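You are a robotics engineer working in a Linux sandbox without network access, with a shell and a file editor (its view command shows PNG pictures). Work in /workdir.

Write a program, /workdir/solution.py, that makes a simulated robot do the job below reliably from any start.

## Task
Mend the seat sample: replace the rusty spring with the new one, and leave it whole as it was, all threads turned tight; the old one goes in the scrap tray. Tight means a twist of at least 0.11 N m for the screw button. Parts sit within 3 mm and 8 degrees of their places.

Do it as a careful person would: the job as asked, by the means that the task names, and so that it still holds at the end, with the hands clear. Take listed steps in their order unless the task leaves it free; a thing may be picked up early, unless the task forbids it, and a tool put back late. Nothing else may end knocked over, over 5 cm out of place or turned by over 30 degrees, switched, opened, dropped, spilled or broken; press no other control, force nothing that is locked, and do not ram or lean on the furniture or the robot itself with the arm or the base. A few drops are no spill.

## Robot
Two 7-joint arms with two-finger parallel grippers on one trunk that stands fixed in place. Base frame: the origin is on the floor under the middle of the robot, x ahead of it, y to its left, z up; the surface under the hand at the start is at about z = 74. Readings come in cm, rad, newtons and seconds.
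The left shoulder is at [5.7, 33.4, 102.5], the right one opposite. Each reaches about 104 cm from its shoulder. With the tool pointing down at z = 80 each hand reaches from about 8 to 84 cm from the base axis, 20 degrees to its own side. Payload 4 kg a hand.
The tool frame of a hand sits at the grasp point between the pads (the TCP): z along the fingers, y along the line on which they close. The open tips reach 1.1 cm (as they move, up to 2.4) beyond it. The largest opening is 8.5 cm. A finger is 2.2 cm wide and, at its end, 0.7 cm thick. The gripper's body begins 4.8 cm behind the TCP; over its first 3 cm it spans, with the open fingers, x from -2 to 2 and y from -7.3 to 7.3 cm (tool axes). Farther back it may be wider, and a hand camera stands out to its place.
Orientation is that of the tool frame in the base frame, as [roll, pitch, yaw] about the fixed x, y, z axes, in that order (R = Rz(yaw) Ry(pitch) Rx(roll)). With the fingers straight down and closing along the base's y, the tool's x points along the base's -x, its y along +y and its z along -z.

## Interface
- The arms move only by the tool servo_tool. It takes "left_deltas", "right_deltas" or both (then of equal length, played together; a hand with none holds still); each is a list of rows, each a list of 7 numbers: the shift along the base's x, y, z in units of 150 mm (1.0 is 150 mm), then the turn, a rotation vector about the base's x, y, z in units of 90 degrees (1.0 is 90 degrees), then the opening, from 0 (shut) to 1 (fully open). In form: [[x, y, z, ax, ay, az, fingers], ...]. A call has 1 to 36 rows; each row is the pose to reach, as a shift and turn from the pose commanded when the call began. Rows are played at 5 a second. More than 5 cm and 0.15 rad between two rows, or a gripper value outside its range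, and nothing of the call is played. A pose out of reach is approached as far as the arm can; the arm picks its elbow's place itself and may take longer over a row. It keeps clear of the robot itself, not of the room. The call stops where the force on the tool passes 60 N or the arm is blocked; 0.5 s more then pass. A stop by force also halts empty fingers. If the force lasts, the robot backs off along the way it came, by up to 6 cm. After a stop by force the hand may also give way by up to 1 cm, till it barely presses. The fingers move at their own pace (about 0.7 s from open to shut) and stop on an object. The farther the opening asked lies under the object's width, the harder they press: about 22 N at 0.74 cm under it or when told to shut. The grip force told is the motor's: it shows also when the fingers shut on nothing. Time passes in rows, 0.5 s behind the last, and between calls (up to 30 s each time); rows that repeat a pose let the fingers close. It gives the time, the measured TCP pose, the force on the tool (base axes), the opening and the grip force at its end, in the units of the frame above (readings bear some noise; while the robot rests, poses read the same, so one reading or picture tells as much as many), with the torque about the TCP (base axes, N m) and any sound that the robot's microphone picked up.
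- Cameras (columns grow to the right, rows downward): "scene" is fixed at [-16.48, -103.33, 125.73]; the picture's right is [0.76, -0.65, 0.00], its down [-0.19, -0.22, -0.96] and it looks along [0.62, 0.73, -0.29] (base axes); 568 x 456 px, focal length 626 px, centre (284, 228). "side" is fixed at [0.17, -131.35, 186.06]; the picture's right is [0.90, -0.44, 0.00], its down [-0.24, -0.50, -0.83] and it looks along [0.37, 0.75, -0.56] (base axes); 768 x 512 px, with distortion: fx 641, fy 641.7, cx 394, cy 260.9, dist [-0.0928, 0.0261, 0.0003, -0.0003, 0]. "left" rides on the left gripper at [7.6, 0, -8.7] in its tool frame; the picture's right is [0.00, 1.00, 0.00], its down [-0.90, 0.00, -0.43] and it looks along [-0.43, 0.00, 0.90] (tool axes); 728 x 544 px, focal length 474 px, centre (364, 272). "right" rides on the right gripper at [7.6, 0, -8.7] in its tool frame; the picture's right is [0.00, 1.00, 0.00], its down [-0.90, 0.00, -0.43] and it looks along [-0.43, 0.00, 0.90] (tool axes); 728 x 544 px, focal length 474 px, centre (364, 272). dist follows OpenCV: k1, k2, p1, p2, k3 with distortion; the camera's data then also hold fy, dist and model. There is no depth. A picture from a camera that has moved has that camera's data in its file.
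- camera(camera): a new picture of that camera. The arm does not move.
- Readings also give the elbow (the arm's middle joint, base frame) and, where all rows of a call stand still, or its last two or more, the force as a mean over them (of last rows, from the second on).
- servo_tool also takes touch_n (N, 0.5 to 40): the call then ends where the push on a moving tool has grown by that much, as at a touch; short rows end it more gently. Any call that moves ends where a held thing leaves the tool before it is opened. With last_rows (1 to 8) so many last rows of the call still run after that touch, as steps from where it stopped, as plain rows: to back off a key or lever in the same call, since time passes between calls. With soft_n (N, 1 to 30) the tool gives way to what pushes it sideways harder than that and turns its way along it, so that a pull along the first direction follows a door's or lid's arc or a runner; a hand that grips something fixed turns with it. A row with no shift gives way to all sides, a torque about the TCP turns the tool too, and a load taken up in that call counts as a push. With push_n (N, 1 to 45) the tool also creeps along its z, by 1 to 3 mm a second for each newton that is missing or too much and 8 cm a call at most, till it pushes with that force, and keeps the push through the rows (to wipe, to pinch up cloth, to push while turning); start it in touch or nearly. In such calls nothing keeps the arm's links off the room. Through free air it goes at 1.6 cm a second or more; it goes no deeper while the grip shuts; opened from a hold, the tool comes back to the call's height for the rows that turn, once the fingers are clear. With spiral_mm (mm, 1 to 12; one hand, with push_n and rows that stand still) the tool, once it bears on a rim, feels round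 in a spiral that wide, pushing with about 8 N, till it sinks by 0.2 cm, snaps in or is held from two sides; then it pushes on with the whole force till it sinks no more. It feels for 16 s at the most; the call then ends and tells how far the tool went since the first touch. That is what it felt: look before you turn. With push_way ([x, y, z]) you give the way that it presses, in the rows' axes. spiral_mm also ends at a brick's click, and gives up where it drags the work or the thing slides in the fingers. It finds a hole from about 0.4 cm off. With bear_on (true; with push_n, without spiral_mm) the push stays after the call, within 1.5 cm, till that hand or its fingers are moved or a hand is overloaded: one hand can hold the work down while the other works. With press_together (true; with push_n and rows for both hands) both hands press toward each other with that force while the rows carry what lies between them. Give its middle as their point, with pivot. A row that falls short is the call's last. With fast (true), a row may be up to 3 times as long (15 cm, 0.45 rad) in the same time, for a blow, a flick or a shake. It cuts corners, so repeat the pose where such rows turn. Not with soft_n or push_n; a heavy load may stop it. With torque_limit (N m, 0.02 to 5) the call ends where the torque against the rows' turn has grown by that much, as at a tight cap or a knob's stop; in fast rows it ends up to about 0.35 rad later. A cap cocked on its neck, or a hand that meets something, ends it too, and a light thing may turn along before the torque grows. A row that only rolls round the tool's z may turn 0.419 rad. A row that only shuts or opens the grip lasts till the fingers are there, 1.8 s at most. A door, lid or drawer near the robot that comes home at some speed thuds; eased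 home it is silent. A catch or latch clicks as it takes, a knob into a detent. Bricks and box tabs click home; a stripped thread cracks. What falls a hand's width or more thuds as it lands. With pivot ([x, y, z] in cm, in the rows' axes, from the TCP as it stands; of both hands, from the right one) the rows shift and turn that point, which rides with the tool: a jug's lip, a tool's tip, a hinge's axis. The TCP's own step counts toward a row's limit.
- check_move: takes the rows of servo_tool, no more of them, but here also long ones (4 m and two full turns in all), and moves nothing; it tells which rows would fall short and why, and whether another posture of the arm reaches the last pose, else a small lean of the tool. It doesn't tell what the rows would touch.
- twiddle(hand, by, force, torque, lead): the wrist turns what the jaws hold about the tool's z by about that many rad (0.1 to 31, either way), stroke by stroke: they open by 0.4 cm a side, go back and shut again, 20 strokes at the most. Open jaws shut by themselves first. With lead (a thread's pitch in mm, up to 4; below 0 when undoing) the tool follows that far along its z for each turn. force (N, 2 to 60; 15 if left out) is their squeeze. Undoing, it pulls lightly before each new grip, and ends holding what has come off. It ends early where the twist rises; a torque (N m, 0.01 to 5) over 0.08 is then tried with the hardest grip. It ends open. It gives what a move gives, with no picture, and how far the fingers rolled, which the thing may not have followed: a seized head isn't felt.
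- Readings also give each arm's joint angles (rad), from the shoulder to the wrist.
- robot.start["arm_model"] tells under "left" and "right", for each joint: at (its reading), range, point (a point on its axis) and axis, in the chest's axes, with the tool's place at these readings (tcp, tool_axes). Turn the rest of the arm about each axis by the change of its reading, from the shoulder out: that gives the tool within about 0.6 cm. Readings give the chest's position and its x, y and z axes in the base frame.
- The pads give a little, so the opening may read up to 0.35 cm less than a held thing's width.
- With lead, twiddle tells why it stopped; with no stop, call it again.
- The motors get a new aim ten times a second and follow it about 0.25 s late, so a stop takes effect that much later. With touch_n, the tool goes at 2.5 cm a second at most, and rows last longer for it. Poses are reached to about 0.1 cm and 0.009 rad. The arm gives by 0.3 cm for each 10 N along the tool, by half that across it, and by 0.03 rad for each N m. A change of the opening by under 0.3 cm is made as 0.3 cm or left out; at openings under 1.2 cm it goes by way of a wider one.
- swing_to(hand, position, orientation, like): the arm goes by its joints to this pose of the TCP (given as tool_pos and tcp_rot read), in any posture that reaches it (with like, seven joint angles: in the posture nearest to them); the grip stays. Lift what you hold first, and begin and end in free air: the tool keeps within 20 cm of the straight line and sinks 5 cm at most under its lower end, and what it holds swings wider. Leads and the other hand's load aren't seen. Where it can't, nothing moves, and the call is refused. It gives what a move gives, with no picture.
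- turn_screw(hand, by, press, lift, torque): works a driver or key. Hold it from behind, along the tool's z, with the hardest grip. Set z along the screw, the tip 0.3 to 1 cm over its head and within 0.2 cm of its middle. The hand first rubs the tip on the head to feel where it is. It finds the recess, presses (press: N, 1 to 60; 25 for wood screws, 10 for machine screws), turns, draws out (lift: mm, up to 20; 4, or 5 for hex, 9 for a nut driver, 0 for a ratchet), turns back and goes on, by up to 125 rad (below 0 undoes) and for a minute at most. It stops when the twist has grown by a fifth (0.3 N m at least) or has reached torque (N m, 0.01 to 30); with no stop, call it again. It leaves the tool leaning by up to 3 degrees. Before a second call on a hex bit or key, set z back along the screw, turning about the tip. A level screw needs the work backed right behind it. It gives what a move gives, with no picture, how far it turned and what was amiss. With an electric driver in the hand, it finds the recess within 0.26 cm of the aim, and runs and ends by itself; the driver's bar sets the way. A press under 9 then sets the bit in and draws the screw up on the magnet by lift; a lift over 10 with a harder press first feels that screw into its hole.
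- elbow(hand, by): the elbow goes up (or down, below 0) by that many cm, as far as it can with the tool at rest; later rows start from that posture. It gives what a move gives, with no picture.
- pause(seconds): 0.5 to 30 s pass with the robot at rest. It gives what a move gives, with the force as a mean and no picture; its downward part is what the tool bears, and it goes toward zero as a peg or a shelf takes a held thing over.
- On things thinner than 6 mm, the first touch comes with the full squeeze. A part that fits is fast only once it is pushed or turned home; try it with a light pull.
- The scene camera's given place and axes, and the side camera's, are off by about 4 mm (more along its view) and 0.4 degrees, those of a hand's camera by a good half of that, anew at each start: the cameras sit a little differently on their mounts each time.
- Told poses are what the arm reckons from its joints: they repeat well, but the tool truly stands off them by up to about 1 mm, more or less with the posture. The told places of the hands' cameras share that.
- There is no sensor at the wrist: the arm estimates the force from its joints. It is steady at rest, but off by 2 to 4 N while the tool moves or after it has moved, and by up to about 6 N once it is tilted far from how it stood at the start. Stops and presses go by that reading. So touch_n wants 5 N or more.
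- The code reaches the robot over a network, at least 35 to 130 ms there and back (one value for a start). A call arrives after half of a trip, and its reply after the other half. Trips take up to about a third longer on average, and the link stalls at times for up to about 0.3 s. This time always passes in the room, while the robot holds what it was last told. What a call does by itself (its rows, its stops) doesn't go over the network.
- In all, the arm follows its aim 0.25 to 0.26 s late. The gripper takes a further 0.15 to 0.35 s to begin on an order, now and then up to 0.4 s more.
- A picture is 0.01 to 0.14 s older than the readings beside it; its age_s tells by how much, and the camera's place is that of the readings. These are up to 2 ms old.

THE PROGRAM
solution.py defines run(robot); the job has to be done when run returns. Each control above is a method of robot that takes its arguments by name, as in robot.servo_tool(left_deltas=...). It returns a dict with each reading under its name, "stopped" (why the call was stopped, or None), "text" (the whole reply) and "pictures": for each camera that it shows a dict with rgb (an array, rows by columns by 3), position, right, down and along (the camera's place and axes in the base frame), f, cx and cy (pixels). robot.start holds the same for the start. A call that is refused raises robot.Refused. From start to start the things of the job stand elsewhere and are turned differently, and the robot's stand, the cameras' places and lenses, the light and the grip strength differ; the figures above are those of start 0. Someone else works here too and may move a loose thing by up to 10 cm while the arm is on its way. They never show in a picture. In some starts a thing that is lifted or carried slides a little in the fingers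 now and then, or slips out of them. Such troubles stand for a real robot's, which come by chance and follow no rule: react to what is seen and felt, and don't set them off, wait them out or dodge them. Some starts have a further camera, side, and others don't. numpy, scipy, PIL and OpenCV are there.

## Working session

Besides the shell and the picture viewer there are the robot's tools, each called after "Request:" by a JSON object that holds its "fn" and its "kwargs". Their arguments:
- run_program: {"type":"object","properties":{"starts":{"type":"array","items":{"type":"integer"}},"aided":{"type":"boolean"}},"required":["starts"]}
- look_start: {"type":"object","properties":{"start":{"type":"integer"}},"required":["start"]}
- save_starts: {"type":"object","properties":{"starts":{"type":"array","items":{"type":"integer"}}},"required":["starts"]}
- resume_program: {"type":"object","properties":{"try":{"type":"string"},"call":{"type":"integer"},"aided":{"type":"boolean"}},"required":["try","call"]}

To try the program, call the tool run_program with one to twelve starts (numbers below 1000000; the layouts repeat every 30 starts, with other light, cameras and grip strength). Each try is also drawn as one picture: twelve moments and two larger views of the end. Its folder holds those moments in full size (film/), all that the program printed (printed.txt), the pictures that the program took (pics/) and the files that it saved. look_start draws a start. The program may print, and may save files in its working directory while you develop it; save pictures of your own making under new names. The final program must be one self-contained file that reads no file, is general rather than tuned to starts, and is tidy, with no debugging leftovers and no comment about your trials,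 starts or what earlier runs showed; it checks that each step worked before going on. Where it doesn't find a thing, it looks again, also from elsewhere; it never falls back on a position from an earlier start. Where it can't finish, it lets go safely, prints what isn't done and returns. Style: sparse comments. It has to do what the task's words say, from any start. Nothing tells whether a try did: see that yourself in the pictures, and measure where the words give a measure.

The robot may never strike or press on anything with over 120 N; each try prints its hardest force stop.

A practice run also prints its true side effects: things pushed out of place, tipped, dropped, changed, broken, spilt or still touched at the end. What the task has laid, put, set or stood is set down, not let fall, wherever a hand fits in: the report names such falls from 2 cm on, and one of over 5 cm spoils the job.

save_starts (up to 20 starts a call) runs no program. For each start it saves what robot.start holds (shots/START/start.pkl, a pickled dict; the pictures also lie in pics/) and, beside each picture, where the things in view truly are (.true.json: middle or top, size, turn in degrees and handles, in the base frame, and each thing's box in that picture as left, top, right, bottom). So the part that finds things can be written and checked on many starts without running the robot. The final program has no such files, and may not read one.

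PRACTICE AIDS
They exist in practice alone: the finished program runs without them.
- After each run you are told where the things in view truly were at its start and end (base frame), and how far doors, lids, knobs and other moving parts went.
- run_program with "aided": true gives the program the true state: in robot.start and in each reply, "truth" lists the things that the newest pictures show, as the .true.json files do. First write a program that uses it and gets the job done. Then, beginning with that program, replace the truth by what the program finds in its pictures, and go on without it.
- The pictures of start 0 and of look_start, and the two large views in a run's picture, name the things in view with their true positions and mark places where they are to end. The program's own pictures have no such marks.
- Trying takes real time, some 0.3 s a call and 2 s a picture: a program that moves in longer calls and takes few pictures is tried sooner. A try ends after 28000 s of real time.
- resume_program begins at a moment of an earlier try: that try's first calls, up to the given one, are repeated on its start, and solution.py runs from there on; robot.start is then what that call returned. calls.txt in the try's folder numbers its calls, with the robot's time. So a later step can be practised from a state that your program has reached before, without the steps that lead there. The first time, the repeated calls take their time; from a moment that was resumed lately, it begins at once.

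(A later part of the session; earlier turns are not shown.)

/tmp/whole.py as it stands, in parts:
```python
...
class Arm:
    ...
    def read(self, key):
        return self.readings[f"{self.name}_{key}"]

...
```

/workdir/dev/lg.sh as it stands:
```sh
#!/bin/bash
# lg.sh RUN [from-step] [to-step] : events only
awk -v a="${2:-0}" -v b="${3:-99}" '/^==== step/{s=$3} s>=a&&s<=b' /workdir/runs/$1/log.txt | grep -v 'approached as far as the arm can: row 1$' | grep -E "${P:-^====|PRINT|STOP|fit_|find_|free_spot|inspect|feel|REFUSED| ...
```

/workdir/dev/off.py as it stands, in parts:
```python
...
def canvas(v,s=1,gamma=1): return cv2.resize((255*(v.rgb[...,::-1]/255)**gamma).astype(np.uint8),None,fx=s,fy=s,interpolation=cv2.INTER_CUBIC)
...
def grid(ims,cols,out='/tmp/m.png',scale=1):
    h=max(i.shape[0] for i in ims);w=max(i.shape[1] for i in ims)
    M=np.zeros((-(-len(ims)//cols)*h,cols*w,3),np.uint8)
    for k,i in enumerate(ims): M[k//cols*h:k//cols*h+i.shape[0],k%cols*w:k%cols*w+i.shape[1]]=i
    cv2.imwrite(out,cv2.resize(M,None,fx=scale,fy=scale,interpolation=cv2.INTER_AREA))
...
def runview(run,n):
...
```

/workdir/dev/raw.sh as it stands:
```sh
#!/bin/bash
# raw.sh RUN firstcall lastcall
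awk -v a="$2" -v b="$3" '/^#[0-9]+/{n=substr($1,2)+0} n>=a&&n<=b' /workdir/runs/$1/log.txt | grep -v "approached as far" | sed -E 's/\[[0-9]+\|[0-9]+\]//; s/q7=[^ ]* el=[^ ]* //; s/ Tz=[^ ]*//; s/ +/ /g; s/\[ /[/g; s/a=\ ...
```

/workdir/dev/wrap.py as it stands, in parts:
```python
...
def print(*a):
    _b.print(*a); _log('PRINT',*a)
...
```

```bash
cd /workdir && cat dev/wrap.py | head -120
```

```text
# ---- development wrapper
import builtins as _b, pickle as _pk, time as _t, os as _os, traceback as _tb
np.set_printoptions(precision=2,suppress=True,linewidth=250)
_T0=_t.time(); _N=[0]; _TRUTH={}; _HELD={}; _PIC=[None]
def _log(*a):
    with open('log.txt','a') as f: _b.print(*a,file=f)
def print(*a):
    _b.print(*a); _log('PRINT',*a)
_call=Arm.call
def _c(self,control,**kw):
    try: r=_call(self,control,**kw)
    except Exception as e:
        _N[0]+=0; _log('REFUSED',control,e); raise
    _N[0]+=1; h=self.name; L=self.readings
    rows=kw.get(h+'_deltas'); opt={k:v for k,v in kw.items() if not k.endswith('deltas') and k not in('hand','camera')}
    if control=='camera':
        _PIC[0]=_N[0]; _log(f"#{_N[0]} pic {h}")
        _pk.dump(dict(cam={k:v for k,v in r['pictures'][h].items() if k!='rgb'},tool=(self.pose.p,self.pose.R),width=self.width,mount=self.mount and (self.mount.p,self.mount.R),wood=self.wood,hand=h,truth=r.get('truth'),hold=self.load and (self.load.name,self.hold.p,self.hold.R)),open(f'v{_N[0]}.pkl','wb'))
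    else:
        d=f"n={len(rows)} d={np.array(rows[-1][:3])*15} a={np.array(rows[-1][3:6])*np.pi/2} o={rows[-1][6]*8.5:.1f}" if rows else control
        _log(f"#{_N[0]}[{L['time']:.0f}|{_t.time()-_T0:.0f}] {h[0]} {d} {opt or ''} -> {self.pose.p} h={self.heading:.2f} q7={self.read('joint angles')[6]:.2f} el={self.read('elbow')[1]:.0f} F={self.read('force')} Tz={self.read('torque')[2]} w={self.width} gf={self.read('gripper_force')}",'STOP' if r.get('stopped') else '')
        extra=[l for l in r['text'].split('\n') if l and not l.startswith(('time','left_','right_','chest','hardest','stops so far','left joints allow','right joints allow'))]
        if extra: _log('     ~',' | '.join(extra)[:260])
    if self.load and r.get('truth'):
        key={'right button':'screw button','left button':'screw button'}.get(self.load.name,self.load.name)
        ts=[t for t in r['truth'] if t['name']==key and 'tilt' in t]
        if ts:
            t=min(ts,key=lambda t:np.linalg.norm(t['centre']-self.pose.p)); c=self.pose.inverse()(t['centre']); o=_HELD.get(h)
            if o is None or np.linalg.norm(c-o[0])>.3 or abs(t['tilt']-o[1])>3: _log('     H',key,c,'tilt',t['tilt'],'' if o is None else 'CHANGED'); _HELD[h]=(c,t['tilt'])
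    else: _HELD[h]=None
    if control=='camera':
        for t in [t for t in r.get('truth') or [] if 'centre' in t and 'tilt' in t]:
            k=t['name']; v=(tuple(t['centre']),t['yaw'],t['tilt']); S=_TRUTH.setdefault(k,set())
            if v not in S and k not in('frame block',) and 'card' not in k:
                if _N[0]>6 or 'spring' in k or 'cover' in k: _log('     T',k,*v,t['foot_top_z'][0])
                S.add(v)
    return r
Arm.call=_c
def _trace(cls,name,show):
    f=getattr(cls,name) if cls else globals()[name]
    def g(*a,**k):
        r=f(*a,**k); _log('    ',name,show(r,*a,**k)); return r
    setattr(cls,name,g) if cls else globals().__setitem__(name,g)
def _ps(P): return f"{P.p} h={np.degrees(P.heading):.2f} tilt={np.degrees(P.tilt):.2f}" if P else 'None'
for _cls in(Part,Round,Pad): _trace(_cls,'fit_resting',lambda r,s,v,st,*a,**k:f"{s.name} {_ps(r.pose)} moved={r.pose.p-st.p} m={r.match:.2f}/{r.sure:.2f} s={r.seen:.2f}")
for _cls in(Pad,Round): _trace(_cls,'fit_held',lambda r,s,v,st,*a,**k:f"{s.name} hold={(v.tool.inverse()*r.pose).p} rot={np.degrees(turn_vector((v.tool.inverse()*r.pose).R@np.diag([1,-1,-1])))} world={_ps(r.pose)} m={r.match:.2f} s={r.seen:.2f}")
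_trace(Pad,'fit_between',lambda r,s,v:f"{s.name} {_ps(r.pose)} moved={r.pose.p-s.pose.p} m={r.match:.2f}")
_trace(None,'find_rod',lambda r,v,g,*a,**k:f"{r} moved={None if r is None else r-g}")
_trace(None,'find_mount',lambda r,v:r and f"{r.p} {turn_vector(r.R)*1000}")
_trace(Job,'free_spot',lambda r,s,a,p,*x,**k:f"{p.name} {_ps(r)} rel={r.p-s.sample.p}")
_trace(Job,'inspect',lambda r,s,*a,**k:_ps(s.sample))
_trace(Job,'feel_table',lambda r,s,*a,**k:s.table.top)
_trace(Job,'ease',lambda r,s,l,z,c:f"{s.left.load.name[:4]} to {l:.2f} size {z} lag {r-l} slip {s.left.hold(s.left.load.middle)[2]-(s.left.load.grip-s.left.load.middle)[2]:.2f} pitch {np.degrees(turn_vector(s.left.hold.R@np.diag([1,-1,-1])))[1]:.1f} gf {s.left.read('gripper_force')}")
_trace(Job,'hangs',lambda r,s,*a:r)
_trace(Arm,'tug',lambda r,s,*a,**k:r)
def _save(job,path):
    robot=job.left.robot
    for a in job.arms: a.robot=None
    pics=job.left.readings.pop('pictures',None)
    def enc(o):
        if isinstance(o,Pose): return ('Pose',o.p,o.R)
        if isinstance(o,Part): return ('Part',o.name)
        if isinstance(o,list): return ('list',[enc(x) for x in o])
        return ('raw',o)
    skip=('arms','left','right','table','pads','buttons','parts','rusty','spring','tray')
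    st=dict(job={k:enc(v) for k,v in job.__dict__.items() if k not in skip},table=job.table.__dict__,n=_N[0],arm_model=job.left.readings['arm_model'],
        parts={p.name:{k:enc(v) for k,v in p.__dict__.items() if k not in('solid','grip','wide','squeeze','anchors','rise','play','middle','colour','height','level')} for p in job.parts},
        arms=[{k:enc(getattr(a,k)) for k in('opening','mount','wood','load','hold')} for a in job.arms])
    _pk.dump(st,open(path,'wb'))
    for a in job.arms: a.robot=robot
def _load(robot,path):
    st=_pk.load(open(path,'rb')); robot.start.setdefault('arm_model',st['arm_model']); job=Job(robot)
    def dec(e):
        if e[0]=='Pose': return Pose(e[1],e[2])
        if e[0]=='Part': return [p for p in job.parts if p.name==e[1]][0]
        if e[0]=='list': return [dec(x) for x in e[1]]
        return e[1]
    for k,v in st['job'].items(): setattr(job,k,dec(v))
    job.table.__dict__.update(st['table']); _N[0]=st['n']
    for p in job.parts:
        for k,v in st['parts'][p.name].items(): setattr(p,k,dec(v))
    for a,d in zip(job.arms,st['arms']):
        for k,v in d.items(): setattr(a,k,dec(v))
    return job
_persist=Job.persist
def _p(self,title,step,arguments):
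    k=[s[0] for s in _steps(self)].index(title)
    _log(f'==== step {k} {title} at call {_N[0]}'); _save(self,f'state{k}.pkl')
    return _persist(self,title,step,arguments)
Job.persist=_p
_steps=Job.steps
Job.steps=lambda self:_steps(self)[FIRST:LAST]
def run(robot):
    job=_load(robot,f'/workdir/runs/{STATE}/state{FIRST}.pkl') if STATE else Job(robot)
    try: EXPERIMENT(job) if EXPERIMENT else job.work()
    except Exception:
        _log(_tb.format_exc()); _b.print(_tb.format_exc()[-600:])
    _log('END',_N[0],job.left.readings['time'],_t.time()-_T0)
_trace(Job,'sighting',lambda r,s,v,p,l:f"{p.name} n={len(v)} {r and (r(p.middle).round(1),round(np.degrees(np.arccos(r.R[2,2]))),round(np.degrees(r.heading)))}")
_trace(Job,'take_stock',lambda r,s,v,p,pose:f"{p.name} {pose(p.middle)} rel={s.sample.inverse()(pose(p.middle)).round()} tilt={np.degrees(np.arccos(pose.R[2,2])):.0f} h={np.degrees(pose.heading):.0f} awry={p.awry} fitted={p in s.fitted}")
_trace(Job,'best_grip',lambda r,s,a,p,pose:f"{p.name} {a.name} "+(f"{(pose.inverse()*r).p} lean={r.tilt:.2f} h={r.heading:.1f}" if r else 'None'))
_trace(Job,'draw_out',lambda r,s,p:p.name)
_trace(Job,'parking',lambda r,s,a:f"{a.load.name} {_ps(r)} awkward={a.awkward}")
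```

```bash
cd /workdir && P='PRINT|take_stock|best_grip|draw_out|parking|STOP|REFUSED' W=210 bash dev/lg.sh 028_start118 3 8 | head -70
```

```text
     parking cover pad [47.   18.   73.96] h=90.04 tilt=0.00 awkward=False
     parking soft foam pad [47.08 18.03 75.76] h=90.03 tilt=0.00 awkward=False
PRINT DROP soft foam pad [50.41 18.12 99.38]
PRINT Trying to take off the soft foam pad: the soft foam pad is not in the hand
     take_stock soft foam pad [50.45 17.41 76.21] rel=[-1. 10.  2.] tilt=36 h=90 awry=True fitted=False
     best_grip soft foam pad left None
     best_grip soft foam pad right None
#277[489|995] l n=23 d=[ 0.03 -0.01 -4.5 ] a=[-0. -0. -0.] o=0.0 {'touch_n': 5} -> [50.56  2.69 79.86] h=1.58 q7=-2.23 el=-0 F=[-0.2, 0.2, 1.4] Tz=-0.03 w=0.0 gf=31.6 STOP
     draw_out soft foam pad
     take_stock soft foam pad [51.73 15.56 75.71] rel=[-3.  9.  2.] tilt=22 h=90 awry=True fitted=False
     best_grip soft foam pad left None
     best_grip soft foam pad right None
#297[532|1041] l n=23 d=[-0.    0.01 -4.51] a=[-0. -0.  0.] o=0.0 {'touch_n': 5} -> [51.03  2.25 79.1 ] h=1.56 q7=-1.90 el=7 F=[-0.5, 0.8, 1.6] Tz=0.01 w=0.0 gf=32.0 STOP
     draw_out soft foam pad
     take_stock soft foam pad [52.08  8.65 75.91] rel=[-10.   8.   2.] tilt=22 h=90 awry=True fitted=False
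     best_grip soft foam pad left [-13.3    0.03   2.42] lean=0.38 h=1.6
#316[571|1081] l n=10 d=[-1.71  0.   -4.3 ] a=[-0. -0.  0.] o=7.0 {'touch_n': 12.0} -> [54.18 -4.69 81.31] h=1.56 q7=-2.02 el=9 F=[-1.4, 0.2, 4.2] Tz=0.09 w=7.0 gf=0.1 STOP
#317[572|1086] l n=9 d=[-1.52  0.04 -3.89] a=[-0.02  0.01  0.01] o=7.0 {'touch_n': 12.0} -> [53.39 -5.06 79.92] h=1.55 q7=-2.01 el=8 F=[-0.3, -1.7, 1.3] Tz=0.03 w=7.0 gf=0.1 STOP
PRINT Trying to take off the soft foam pad: the left hand met something on its way
     take_stock soft foam pad [52.06  8.59 75.9 ] rel=[-10.   8.   2.] tilt=22 h=90 awry=True fitted=False
     best_grip soft foam pad left [-13.3    0.03   2.42] lean=0.39 h=1.6
#334[606|1125] l n=10 d=[-1.73 -0.   -4.28] a=[-0.  0. -0.] o=7.0 {'touch_n': 12.0} -> [54.02 -4.81 80.94] h=1.56 q7=-2.01 el=9 F=[-1.1, -2.3, 1.7] Tz=-0.02 w=7.0 gf=0.2 STOP
#335[608|1129] l n=8 d=[-1.37  0.1  -3.53] a=[-0.01  0.01  0.01] o=7.0 {'touch_n': 12.0} -> [53.23 -5.1  79.5 ] h=1.55 q7=-2.02 el=8 F=[0.2, -1.7, 1.9] Tz=-0.1 w=7.0 gf=0.1 STOP
PRINT Trying to take off the soft foam pad: the left hand met something on its way
     take_stock soft foam pad [52.06  8.64 76.03] rel=[-10.   8.   2.] tilt=23 h=90 awry=True fitted=False
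     best_grip soft foam pad left [-13.3    0.03   2.42] lean=0.39 h=1.6
#352[642|1161] l n=10 d=[-1.77 -0.03 -4.28] a=[-0.  0. -0.] o=7.0 {'touch_n': 12.0} -> [54.16 -4.69 81.36] h=1.56 q7=-2.02 el=9 F=[-0.3, 0.2, 3.1] Tz=0.05 w=7.0 gf=0.0 STOP
#353[644|1168] l n=9 d=[-1.5   0.03 -3.82] a=[-0.02  0.01  0.01] o=7.0 {'touch_n': 12.0} -> [52.86 -5.31 79.05] h=1.55 q7=-2.00 el=7 F=[-0.6, -1.0, -0.5] Tz=0.12 w=7.0 gf=0.0 STOP
PRINT Trying to take off the soft foam pad: the left hand met something on its way
     take_stock soft foam pad [52.08  8.67 75.91] rel=[-10.   8.   2.] tilt=22 h=90 awry=True fitted=False
     best_grip soft foam pad left [-13.3    0.03   2.42] lean=0.39 h=1.6
#370[678|1203] l n=10 d=[-1.74 -0.01 -4.29] a=[-0. -0.  0.] o=7.0 {'touch_n': 12.0} -> [54.25 -4.67 81.35] h=1.57 q7=-2.03 el=9 F=[-0.9, -0.3, 3.9] Tz=0.06 w=7.0 gf=0.0 STOP
#371[680|1207] l n=9 d=[-1.59  0.04 -3.93] a=[-0.02  0.01  0.  ] o=7.0 {'touch_n': 12.0} -> [54.12 -4.73 81.34] h=1.57 q7=-2.02 el=9 F=[-1.5, -0.6, 4.2] Tz=-0.01 w=7.0 gf=0.1 STOP
PRINT Trying to take off the soft foam pad: the left hand met something on its way
     take_stock soft foam pad [52.06  8.4  76.1 ] rel=[-10.   8.   2.] tilt=23 h=90 awry=True fitted=False
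     best_grip soft foam pad left [-13.3    0.13   2.11] lean=0.30 h=1.6
     parking soft foam pad [47.15 18.02 75.76] h=88.80 tilt=0.00 awkward=True
     take_stock soft foam pad [47.26 18.22 76.67] rel=[-0. 13.  3.] tilt=0 h=89 awry=True fitted=False
     best_grip soft foam pad left [0.   0.   2.35] lean=0.00 h=1.5
     parking soft foam pad [47.15 18.02 75.76] h=88.80 tilt=0.00 awkward=False
     parking firm foam pad [47.17 18.03 77.36] h=89.00 tilt=0.00 awkward=False
     parking felt pad [47.22 18.03 79.16] h=88.98 tilt=0.00 awkward=False
PRINT DROP rusty spring [60.53 21.26 99.52]
PRINT Trying to scrap the rusty spring: the rusty spring is not where it was put
     take_stock rusty spring [60.51 21.25 83.25] rel=[ 3. -0.  9.] tilt=0 h=0 awry=False fitted=True
     best_grip new spring left [ 0.  -0.   3.8] lean=0.00 h=1.6
PRINT DROP new spring [52.03 41.07 92.83]
PRINT Trying to fit the new spring: the new spring is not in the hand
     take_stock new spring [52.16 41.41 77.07] rel=[23.  8.  3.] tilt=0 h=0 awry=True fitted=False
     best_grip new spring left [0.  0.  3.8] lean=0.00 h=3.0
     parking new spring [54.   44.   73.96] h=150.00 tilt=0.00 awkward=False
     best_grip new spring left [-0.  -0.   3.8] lean=0.00 h=1.4
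```

```bash
cd /workdir && V='^NOTHING' W=260 bash dev/raw.sh 028_start118 306 320; ls runs/028_start118/pics | sed -n 1,3p; ls runs/028_start118/pics | wc -l; cat dev/off.py
```

```text
#306 pic left
#307 l n=9 d=[-4.18 4.15 -0. ] a=[0. -0. -1.09] o=8.5 -> [48.01 6.7 106.98] h=-2.66 F=[-0.1, 0.4, 0.2] w=8.51 gf=0.1 
#308 l elbow {'by': 30} -> [48.03 6.68 106.94] h=-2.65 F=[-0.3, 0.0, 0.2] w=8.51 gf=0.0 
#309 l n=4 d=[-1.85 1.83 -0.01] a=[0. 0. -0.48] o=8.5 -> [46.19 8.48 106.91] h=-3.14 F=[-0.8, -0.2, -0.8] w=8.51 gf=0.0 
#310 l elbow {'by': 30} -> [46.15 8.48 106.93] h=-3.14 F=[-0.9, -0.8, -0.6] w=8.51 gf=0.1 
#311 pic left
 sighting soft n=2 (array([52.1, 8.7, 75.9]), 22, 90)
 fit_resting cover [47.11 18.03 73.96] h=88.76 tilt=0.00 moved=[0.08 -0.01 0. ] m=0.71/0.70 s=1.00
 fit_resting cover [47.11 18.03 73.96] h=88.76 tilt=0.00 moved=[0.11 0.03 0. ] m=0.71/0.70 s=1.00
 fit_resting cover [47.19 21.84 73.96] h=88.67 tilt=0.00 moved=[0.19 -0.16 0. ] m=0.49/0.10 s=1.00
 fit_resting cover [47.03 14.56 73.96] h=88.79 tilt=0.00 moved=[0.03 0.56 0. ] m=0.49/0.11 s=1.00
 fit_resting cover [47.28 25.72 73.96] h=88.78 tilt=0.00 moved=[0.28 -0.28 0. ] m=0.43/0.09 s=0.93
 take_stock soft [52.08 8.65 75.91] rel=[-10. 8. 2.] tilt=22 h=90 awry=True fitted=False
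 best_grip soft left [-13.3 0.03 2.42] lean=0.38 h=1.6
#312 l n=1 d=[0. 0. 0.] o=7.0 -> [46.15 8.48 106.92] h=-3.14 F=[-0.9, -0.9, -0.6] w=7.0 gf=0.1 
#313 l n=22 d=[4.76 -7.61 -4.33] a=[-0. -0. 2.73] o=7.0 -> [50.95 0.84 102.56] h=-0.41 F=[-1.1, -0.4, -0.3] w=7.0 gf=0.0 
#314 l n=16 d=[3.45 -5.52 -3.14] a=[-0. 0. 1.98] o=7.0 -> [54.4 -4.67 99.46] h=1.57 F=[-0.5, -0.3, -0.2] w=7.0 gf=0.0 
#315 l n=6 d=[-0. 0.01 -17.77] a=[-0. 0.39 -0. ] o=7.0 -> [54.35 -4.65 81.79] h=1.57 F=[-2.1, -0.6, 1.9] w=7.0 gf=0.0 
#316 l n=10 d=[-1.71 0. -4.3 ] o=7.0 {t12.0} -> [54.18 -4.69 81.31] h=1.56 F=[-1.4, 0.2, 4.2] w=7.0 gf=0.1 STOP
 ~ stopped in row 5 (left hand): the force on the tool changed by as much as was asked
#317 l n=9 d=[-1.52 0.04 -3.89] a=[-0.02 0.01 0.01] o=7.0 {t12.0} -> [53.39 -5.06 79.92] h=1.55 F=[-0.3, -1.7, 1.3] w=7.0 gf=0.1 STOP
 ~ stopped in row 6 (left hand): the force on the tool changed by as much as was asked
PRINT Trying to take off the soft: the left hand met something on its way
#318 l n=6 d=[0. 0. 19.54] a=[-0.04 -0.37 -0.01] o=7.0 -> [53.48 -5.01 99.38] h=1.55 F=[-1.7, -1.3, 0.1] w=7.0 gf=0.0 
#319 l n=7 d=[-1.65 19.7 7.52] a=[0. -0. 0.02] o=7.0 -> [51.81 14.75 106.88] h=1.57 F=[-0.7, -0.3, -0.6] w=7.0 gf=0.1 
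#320 l n=1 d=[0. 0. 0.] o=8.5 -> [51.84 14.74 106.93] h=1.57 F=[-0.6, -0.1, -0.7] w=8.51 gf=0.0 
000_left.json
000_left.png
000_right.json
388
import pickle,json,glob,sys,os
src=''.join(open(f).read() for f in sorted(glob.glob('/workdir/src/[a-y]_*.py')))
open('/tmp/whole.py','w').write(src)
exec(compile(src,'/tmp/whole.py','exec'))
np.set_printoptions(precision=3,suppress=True,linewidth=200)
_View=View
def View(p,tool,w,mount,wood):
    if np.linalg.norm(mount.p)<2: mount=mount*tool.inverse()*Pose(p['position'],np.transpose([p[k] for k in('right','down','along')]))
    return _View(p,tool,w,mount,wood)
def toolof(r,h): return Pose(r[h+'_tool_pos'],Rotation.from_euler('xyz',r[h+'_tcp_rot']).as_matrix())
def startview(s,h,mount=Pose()):
    st=pickle.load(open(f'/workdir/shots/{s}/start.pkl','rb')); p=st['pictures'][h]
    return View(p,toolof(st,h),st[h+'_gripper_width'],mount,table_colour(p['rgb']))
def starttruth(s):
    T=[]
    for c in('left','right','scene','side'):
        f=f'/workdir/shots/{s}/pics/000_{c}.true.json'
        if os.path.exists(f):
            for t in json.load(open(f))['things']:
                if not any(u['name']==t['name'] and u['centre']==t['centre'] for u in T): T.append(t)
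    return T
def oldview(path,s,mount=Pose(),h='left'):
    p=pickle.load(open('/workdir/runs/'+path+'.pkl','rb')); st=pickle.load(open(f'/workdir/shots/{s}/start.pkl','rb'))
    v=View(p,toolof(p['read'],h),p['read'][h+'_gripper_width'],mount,table_colour(st['pictures'][h]['rgb'])); v.truth=p['truth']; v.read=p['read']
    return v
def canvas(v,s=1,gamma=1): return cv2.resize((255*(v.rgb[...,::-1]/255)**gamma).astype(np.uint8),None,fx=s,fy=s,interpolation=cv2.INTER_CUBIC)
def dots(im,uv,s=1,c=(0,0,255),r=1):
    for u in uv:
        if abs(u).max()<3000: cv2.circle(im,tuple(np.round(((u+.5)*s-.5)*16).astype(int)),int(r*16),c,-1,cv2.LINE_AA,4)
def overlay(v,pose,model,s=1,im=None,c=(0,0,255),gamma=1,nar=0):
    im=canvas(v,s,gamma) if im is None else im
    pose=pose*Pose(R=np.diag([1,1-nar,1]))
    for e in model(v,pose): dots(im,v.project(pose(e.points)),s,c)
    return im
def grid(ims,cols,out='/tmp/m.png',scale=1):
    h=max(i.shape[0] for i in ims);w=max(i.shape[1] for i in ims)
    M=np.zeros((-(-len(ims)//cols)*h,cols*w,3),np.uint8)
    for k,i in enumerate(ims): M[k//cols*h:k//cols*h+i.shape[0],k%cols*w:k%cols*w+i.shape[1]]=i
    cv2.imwrite(out,cv2.resize(M,None,fx=scale,fy=scale,interpolation=cv2.INTER_AREA))
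def around(im,v,X,r,s):
    u=((v.project(np.array(X,float))+.5)*s).astype(int)+600; im=cv2.copyMakeBorder(im,600,600,600,600,0)
    u=np.clip(u,r,[im.shape[1]-r,im.shape[0]-r])
    return im[u[1]-r:u[1]+r,u[0]-r:u[0]+r]
PAL={'wood':(120,180,220),'yellow':(0,255,255),'pink':(200,120,255),'blue':(255,100,0),'green':(0,200,0),'grey':(200,200,200),'rust':(0,80,200),'red':(0,0,255)}
def classes(v):
    im=np.zeros(v.rgb.shape,np.uint8)
    for k,c in PAL.items(): im[v.mask(k)>0]=c
    im[v.open==0]//=3
    return im
_M={}
def mount_of(s,h='left'):
    if (s,h) not in _M: _M[s,h]=find_mount(startview(s,h))
    return _M[s,h]
def runview(run,n):
    d=pickle.load(open(f'/workdir/runs/{run}/v{n}.pkl','rb')); p=dict(d['cam'])
    ns=sorted(int(os.path.basename(f)[1:-4]) for f in glob.glob(f'/workdir/runs/{run}/v*.pkl'))
    fs=[f for f in sorted(glob.glob(f'/workdir/runs/{run}/pics/*.png')) if not os.path.basename(f).startswith('000')]
    fs.sort(key=lambda f:int(os.path.basename(f).split('_')[0])); f=[fs[-len(ns):][ns.index(n)]]
    p['rgb']=cv2.imread(f[0])[...,::-1].copy()
    M=Pose(*d['mount']) if d['mount'] else Pose()
    if d['mount'] and np.linalg.norm(M.p)<2:
        for k in ns:
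            e=pickle.load(open(f'/workdir/runs/{run}/v{k}.pkl','rb'))
            if e['hand']==d['hand']: M=M*Pose(*e['tool']).inverse()*Pose(e['cam']['position'],np.transpose([e['cam'][k] for k in('right','down','along')])); break
    v=View(p,Pose(*d['tool']),d['width'],M,d['wood'] if d['wood'] is not None else table_colour(p['rgb'])); v.truth=d['truth']; v.hold=d['hold']; v.width=d['width']
    return v
class _Rb: pass
def newjob(s=0):
    r=_Rb(); r.start=pickle.load(open(f'/workdir/shots/{s}/start.pkl','rb')); return Job(r)

import re
def logged(run,pat):
    """(picture number, step, line) of log lines that match"""
    n=st=None
    for l in open(f'/workdir/runs/{run}/log.txt'):
        m=re.match(r'#(\d+) pic',l)
        if m: n=int(m[1])
        if l.startswith('==== step'): st=int(l.split()[2])
        if re.search(pat,l): yield n,st,l
def vec(l,k=0): return np.array(re.findall(r'\[(.*?)\]',l)[k].split(),float)
def posed(l): return upright(vec(l),np.radians(float(re.search(r'h=(\S+)',l)[1])))
def loadjob(run,k):
    st=pickle.load(open(f'/workdir/runs/{run}/state{k}.pkl','rb')); job=newjob(0)
    def dec(e):
        if e[0]=='Pose': return Pose(e[1],e[2])
        if e[0]=='Part': return [p for p in job.parts if p.name==e[1]][0]
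        if e[0]=='list': return [dec(x) for x in e[1]]
        return e[1]
    for k,v in st['job'].items(): setattr(job,k,dec(v))
    job.table.__dict__.update(st['table'])
    for p in job.parts:
        for k,v in st['parts'][p.name].items(): setattr(p,k,dec(v))
    return job
```

```bash
cd /workdir && cat > /tmp/a.py <<'E'
exec(open('/workdir/dev/off.py').read())
vs=[runview('028_start118',n) for n in (306,311)]
for t in vs[0].truth: print({k:t[k] for k in t if k in('name','centre','size','yaw','tilt','foot_top_z')})
grid([canvas(v) for v in vs],2)
E
python3 /tmp/a.py; V='^NOTHING' W=200 bash dev/raw.sh 028_start118 275 280
```

```text
{'name': 'frame block', 'centre': [60.5, 31.3, 77.9], 'size': [4.0, 5.5, 2.6], 'yaw': -90.0, 'tilt': 0, 'foot_top_z': [76.6, 79.2]}
{'name': 'frame block', 'centre': [60.5, 5.7, 77.9], 'size': [4.0, 5.5, 2.6], 'yaw': -90.0, 'tilt': 0, 'foot_top_z': [76.6, 79.2]}
{'name': 'seat slat', 'centre': [60.5, 18.5, 80.1], 'size': [29.6, 5.5, 1.9], 'yaw': -90.0, 'tilt': 0, 'foot_top_z': [79.2, 81.1]}
{'name': 'spring', 'centre': [60.5, 26.6, 83.2], 'size': [5.0, 5.0, 6.0], 'yaw': -89.0, 'tilt': 0, 'foot_top_z': [80.2, 86.2]}
{'name': 'spring', 'centre': [52.0, 41.1, 77.0], 'size': [5.0, 5.0, 6.0], 'yaw': -50.0, 'tilt': 0, 'foot_top_z': [74.0, 80.0]}
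{'name': 'spring', 'centre': [60.5, 15.8, 83.2], 'size': [5.0, 5.0, 6.0], 'yaw': -90.0, 'tilt': 0, 'foot_top_z': [80.2, 86.2]}
{'name': 'spring', 'centre': [60.5, 10.4, 83.2], 'size': [5.0, 5.0, 6.0], 'yaw': -90.0, 'tilt': 0, 'foot_top_z': [80.2, 86.2]}
{'name': 'edge foam block', 'centre': [60.5, 31.3, 83.2], 'size': [3.8, 5.5, 6.0], 'yaw': -90.0, 'tilt': 0, 'foot_top_z': [80.2, 86.2]}
{'name': 'edge foam block', 'centre': [60.5, 5.7, 83.2], 'size': [3.8, 5.5, 6.0], 'yaw': -90.0, 'tilt': 0, 'foot_top_z': [80.2, 86.2]}
{'name': 'felt pad', 'centre': [60.5, 18.5, 86.8], 'size': [29.6, 5.5, 1.2], 'yaw': -90.0, 'tilt': 0, 'foot_top_z': [86.2, 87.4]}
{'name': 'firm foam pad', 'centre': [60.5, 18.5, 88.3], 'size': [29.6, 5.5, 1.8], 'yaw': -90.0, 'tilt': 0, 'foot_top_z': [87.4, 89.2]}
{'name': 'soft foam pad', 'centre': [52.1, 8.5, 75.8], 'size': [29.6, 5.5, 1.6], 'yaw': -90.0, 'tilt': 22, 'foot_top_z': [74.0, 77.6]}
{'name': 'cover pad', 'centre': [47.1, 18.0, 74.9], 'size': [29.6, 5.5, 1.8], 'yaw': -91.0, 'tilt': 0, 'foot_top_z': [74.0, 75.8]}
{'name': 'screw button', 'centre': [44.9, 48.0, 74.9], 'size': [3.1, 3.1, 1.8], 'yaw': -11.0, 'tilt': 0, 'foot_top_z': [74.0, 75.8]}
{'name': 'screw button', 'centre': [60.9, -7.1, 74.9], 'size': [3.1, 3.1, 1.8], 'yaw': 5.0, 'tilt': 0, 'foot_top_z': [74.0, 75.8]}
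{'name': 'rusty spring', 'centre': [60.5, 21.2, 83.2], 'size': [5.0, 5.0, 6.0], 'yaw': -90.0, 'tilt': 0, 'foot_top_z': [80.2, 86.2]}
#275 l n=16 d=[2.49 -6.15 -3.15] a=[0. -0. 1.98] o=0.0 -> [50.49 2.76 99.47] h=1.58 F=[-1.1, -0.6, 0.5] w=0.0 gf=31.9 
#276 l n=5 d=[0. -0.01 -17.25] a=[0.6 0. -0. ] o=0.0 -> [50.42 2.76 82.21] h=1.58 F=[-1.4, 0.8, 0.1] w=0.0 gf=32.4 
#277 l n=23 d=[0.03 -0.01 -4.5 ] o=0.0 {t5} -> [50.56 2.69 79.86] h=1.58 F=[-0.2, 0.2, 1.4] w=0.0 gf=31.6 STOP
 ~ stopped in row 15 (left hand): the force on the tool changed by as much as was asked
#278 l n=20 d=[0.03 -8. 0. ] o=0.0 {'push_n': 9, 'push_way': [0, 0, -1]} -> [50.66 -5.16 76.58] h=1.58 F=[-2.2, 6.1, 8.9] w=0.0 gf=31.9 
#279 l n=1 d=[0. 0. 3.] o=0.0 -> [50.47 -5.31 79.12] h=1.57 F=[-1.4, -1.2, 0.2] w=0.0 gf=32.2 
 draw_out soft
#280 l n=6 d=[0. 0. 20.34] a=[-0.6 -0.01 -0. ] o=0.0 -> [50.51 -5.21 99.51] h=1.57 F=[-1.0, -1.1, 0.0] w=0.0 gf=31.7 
```

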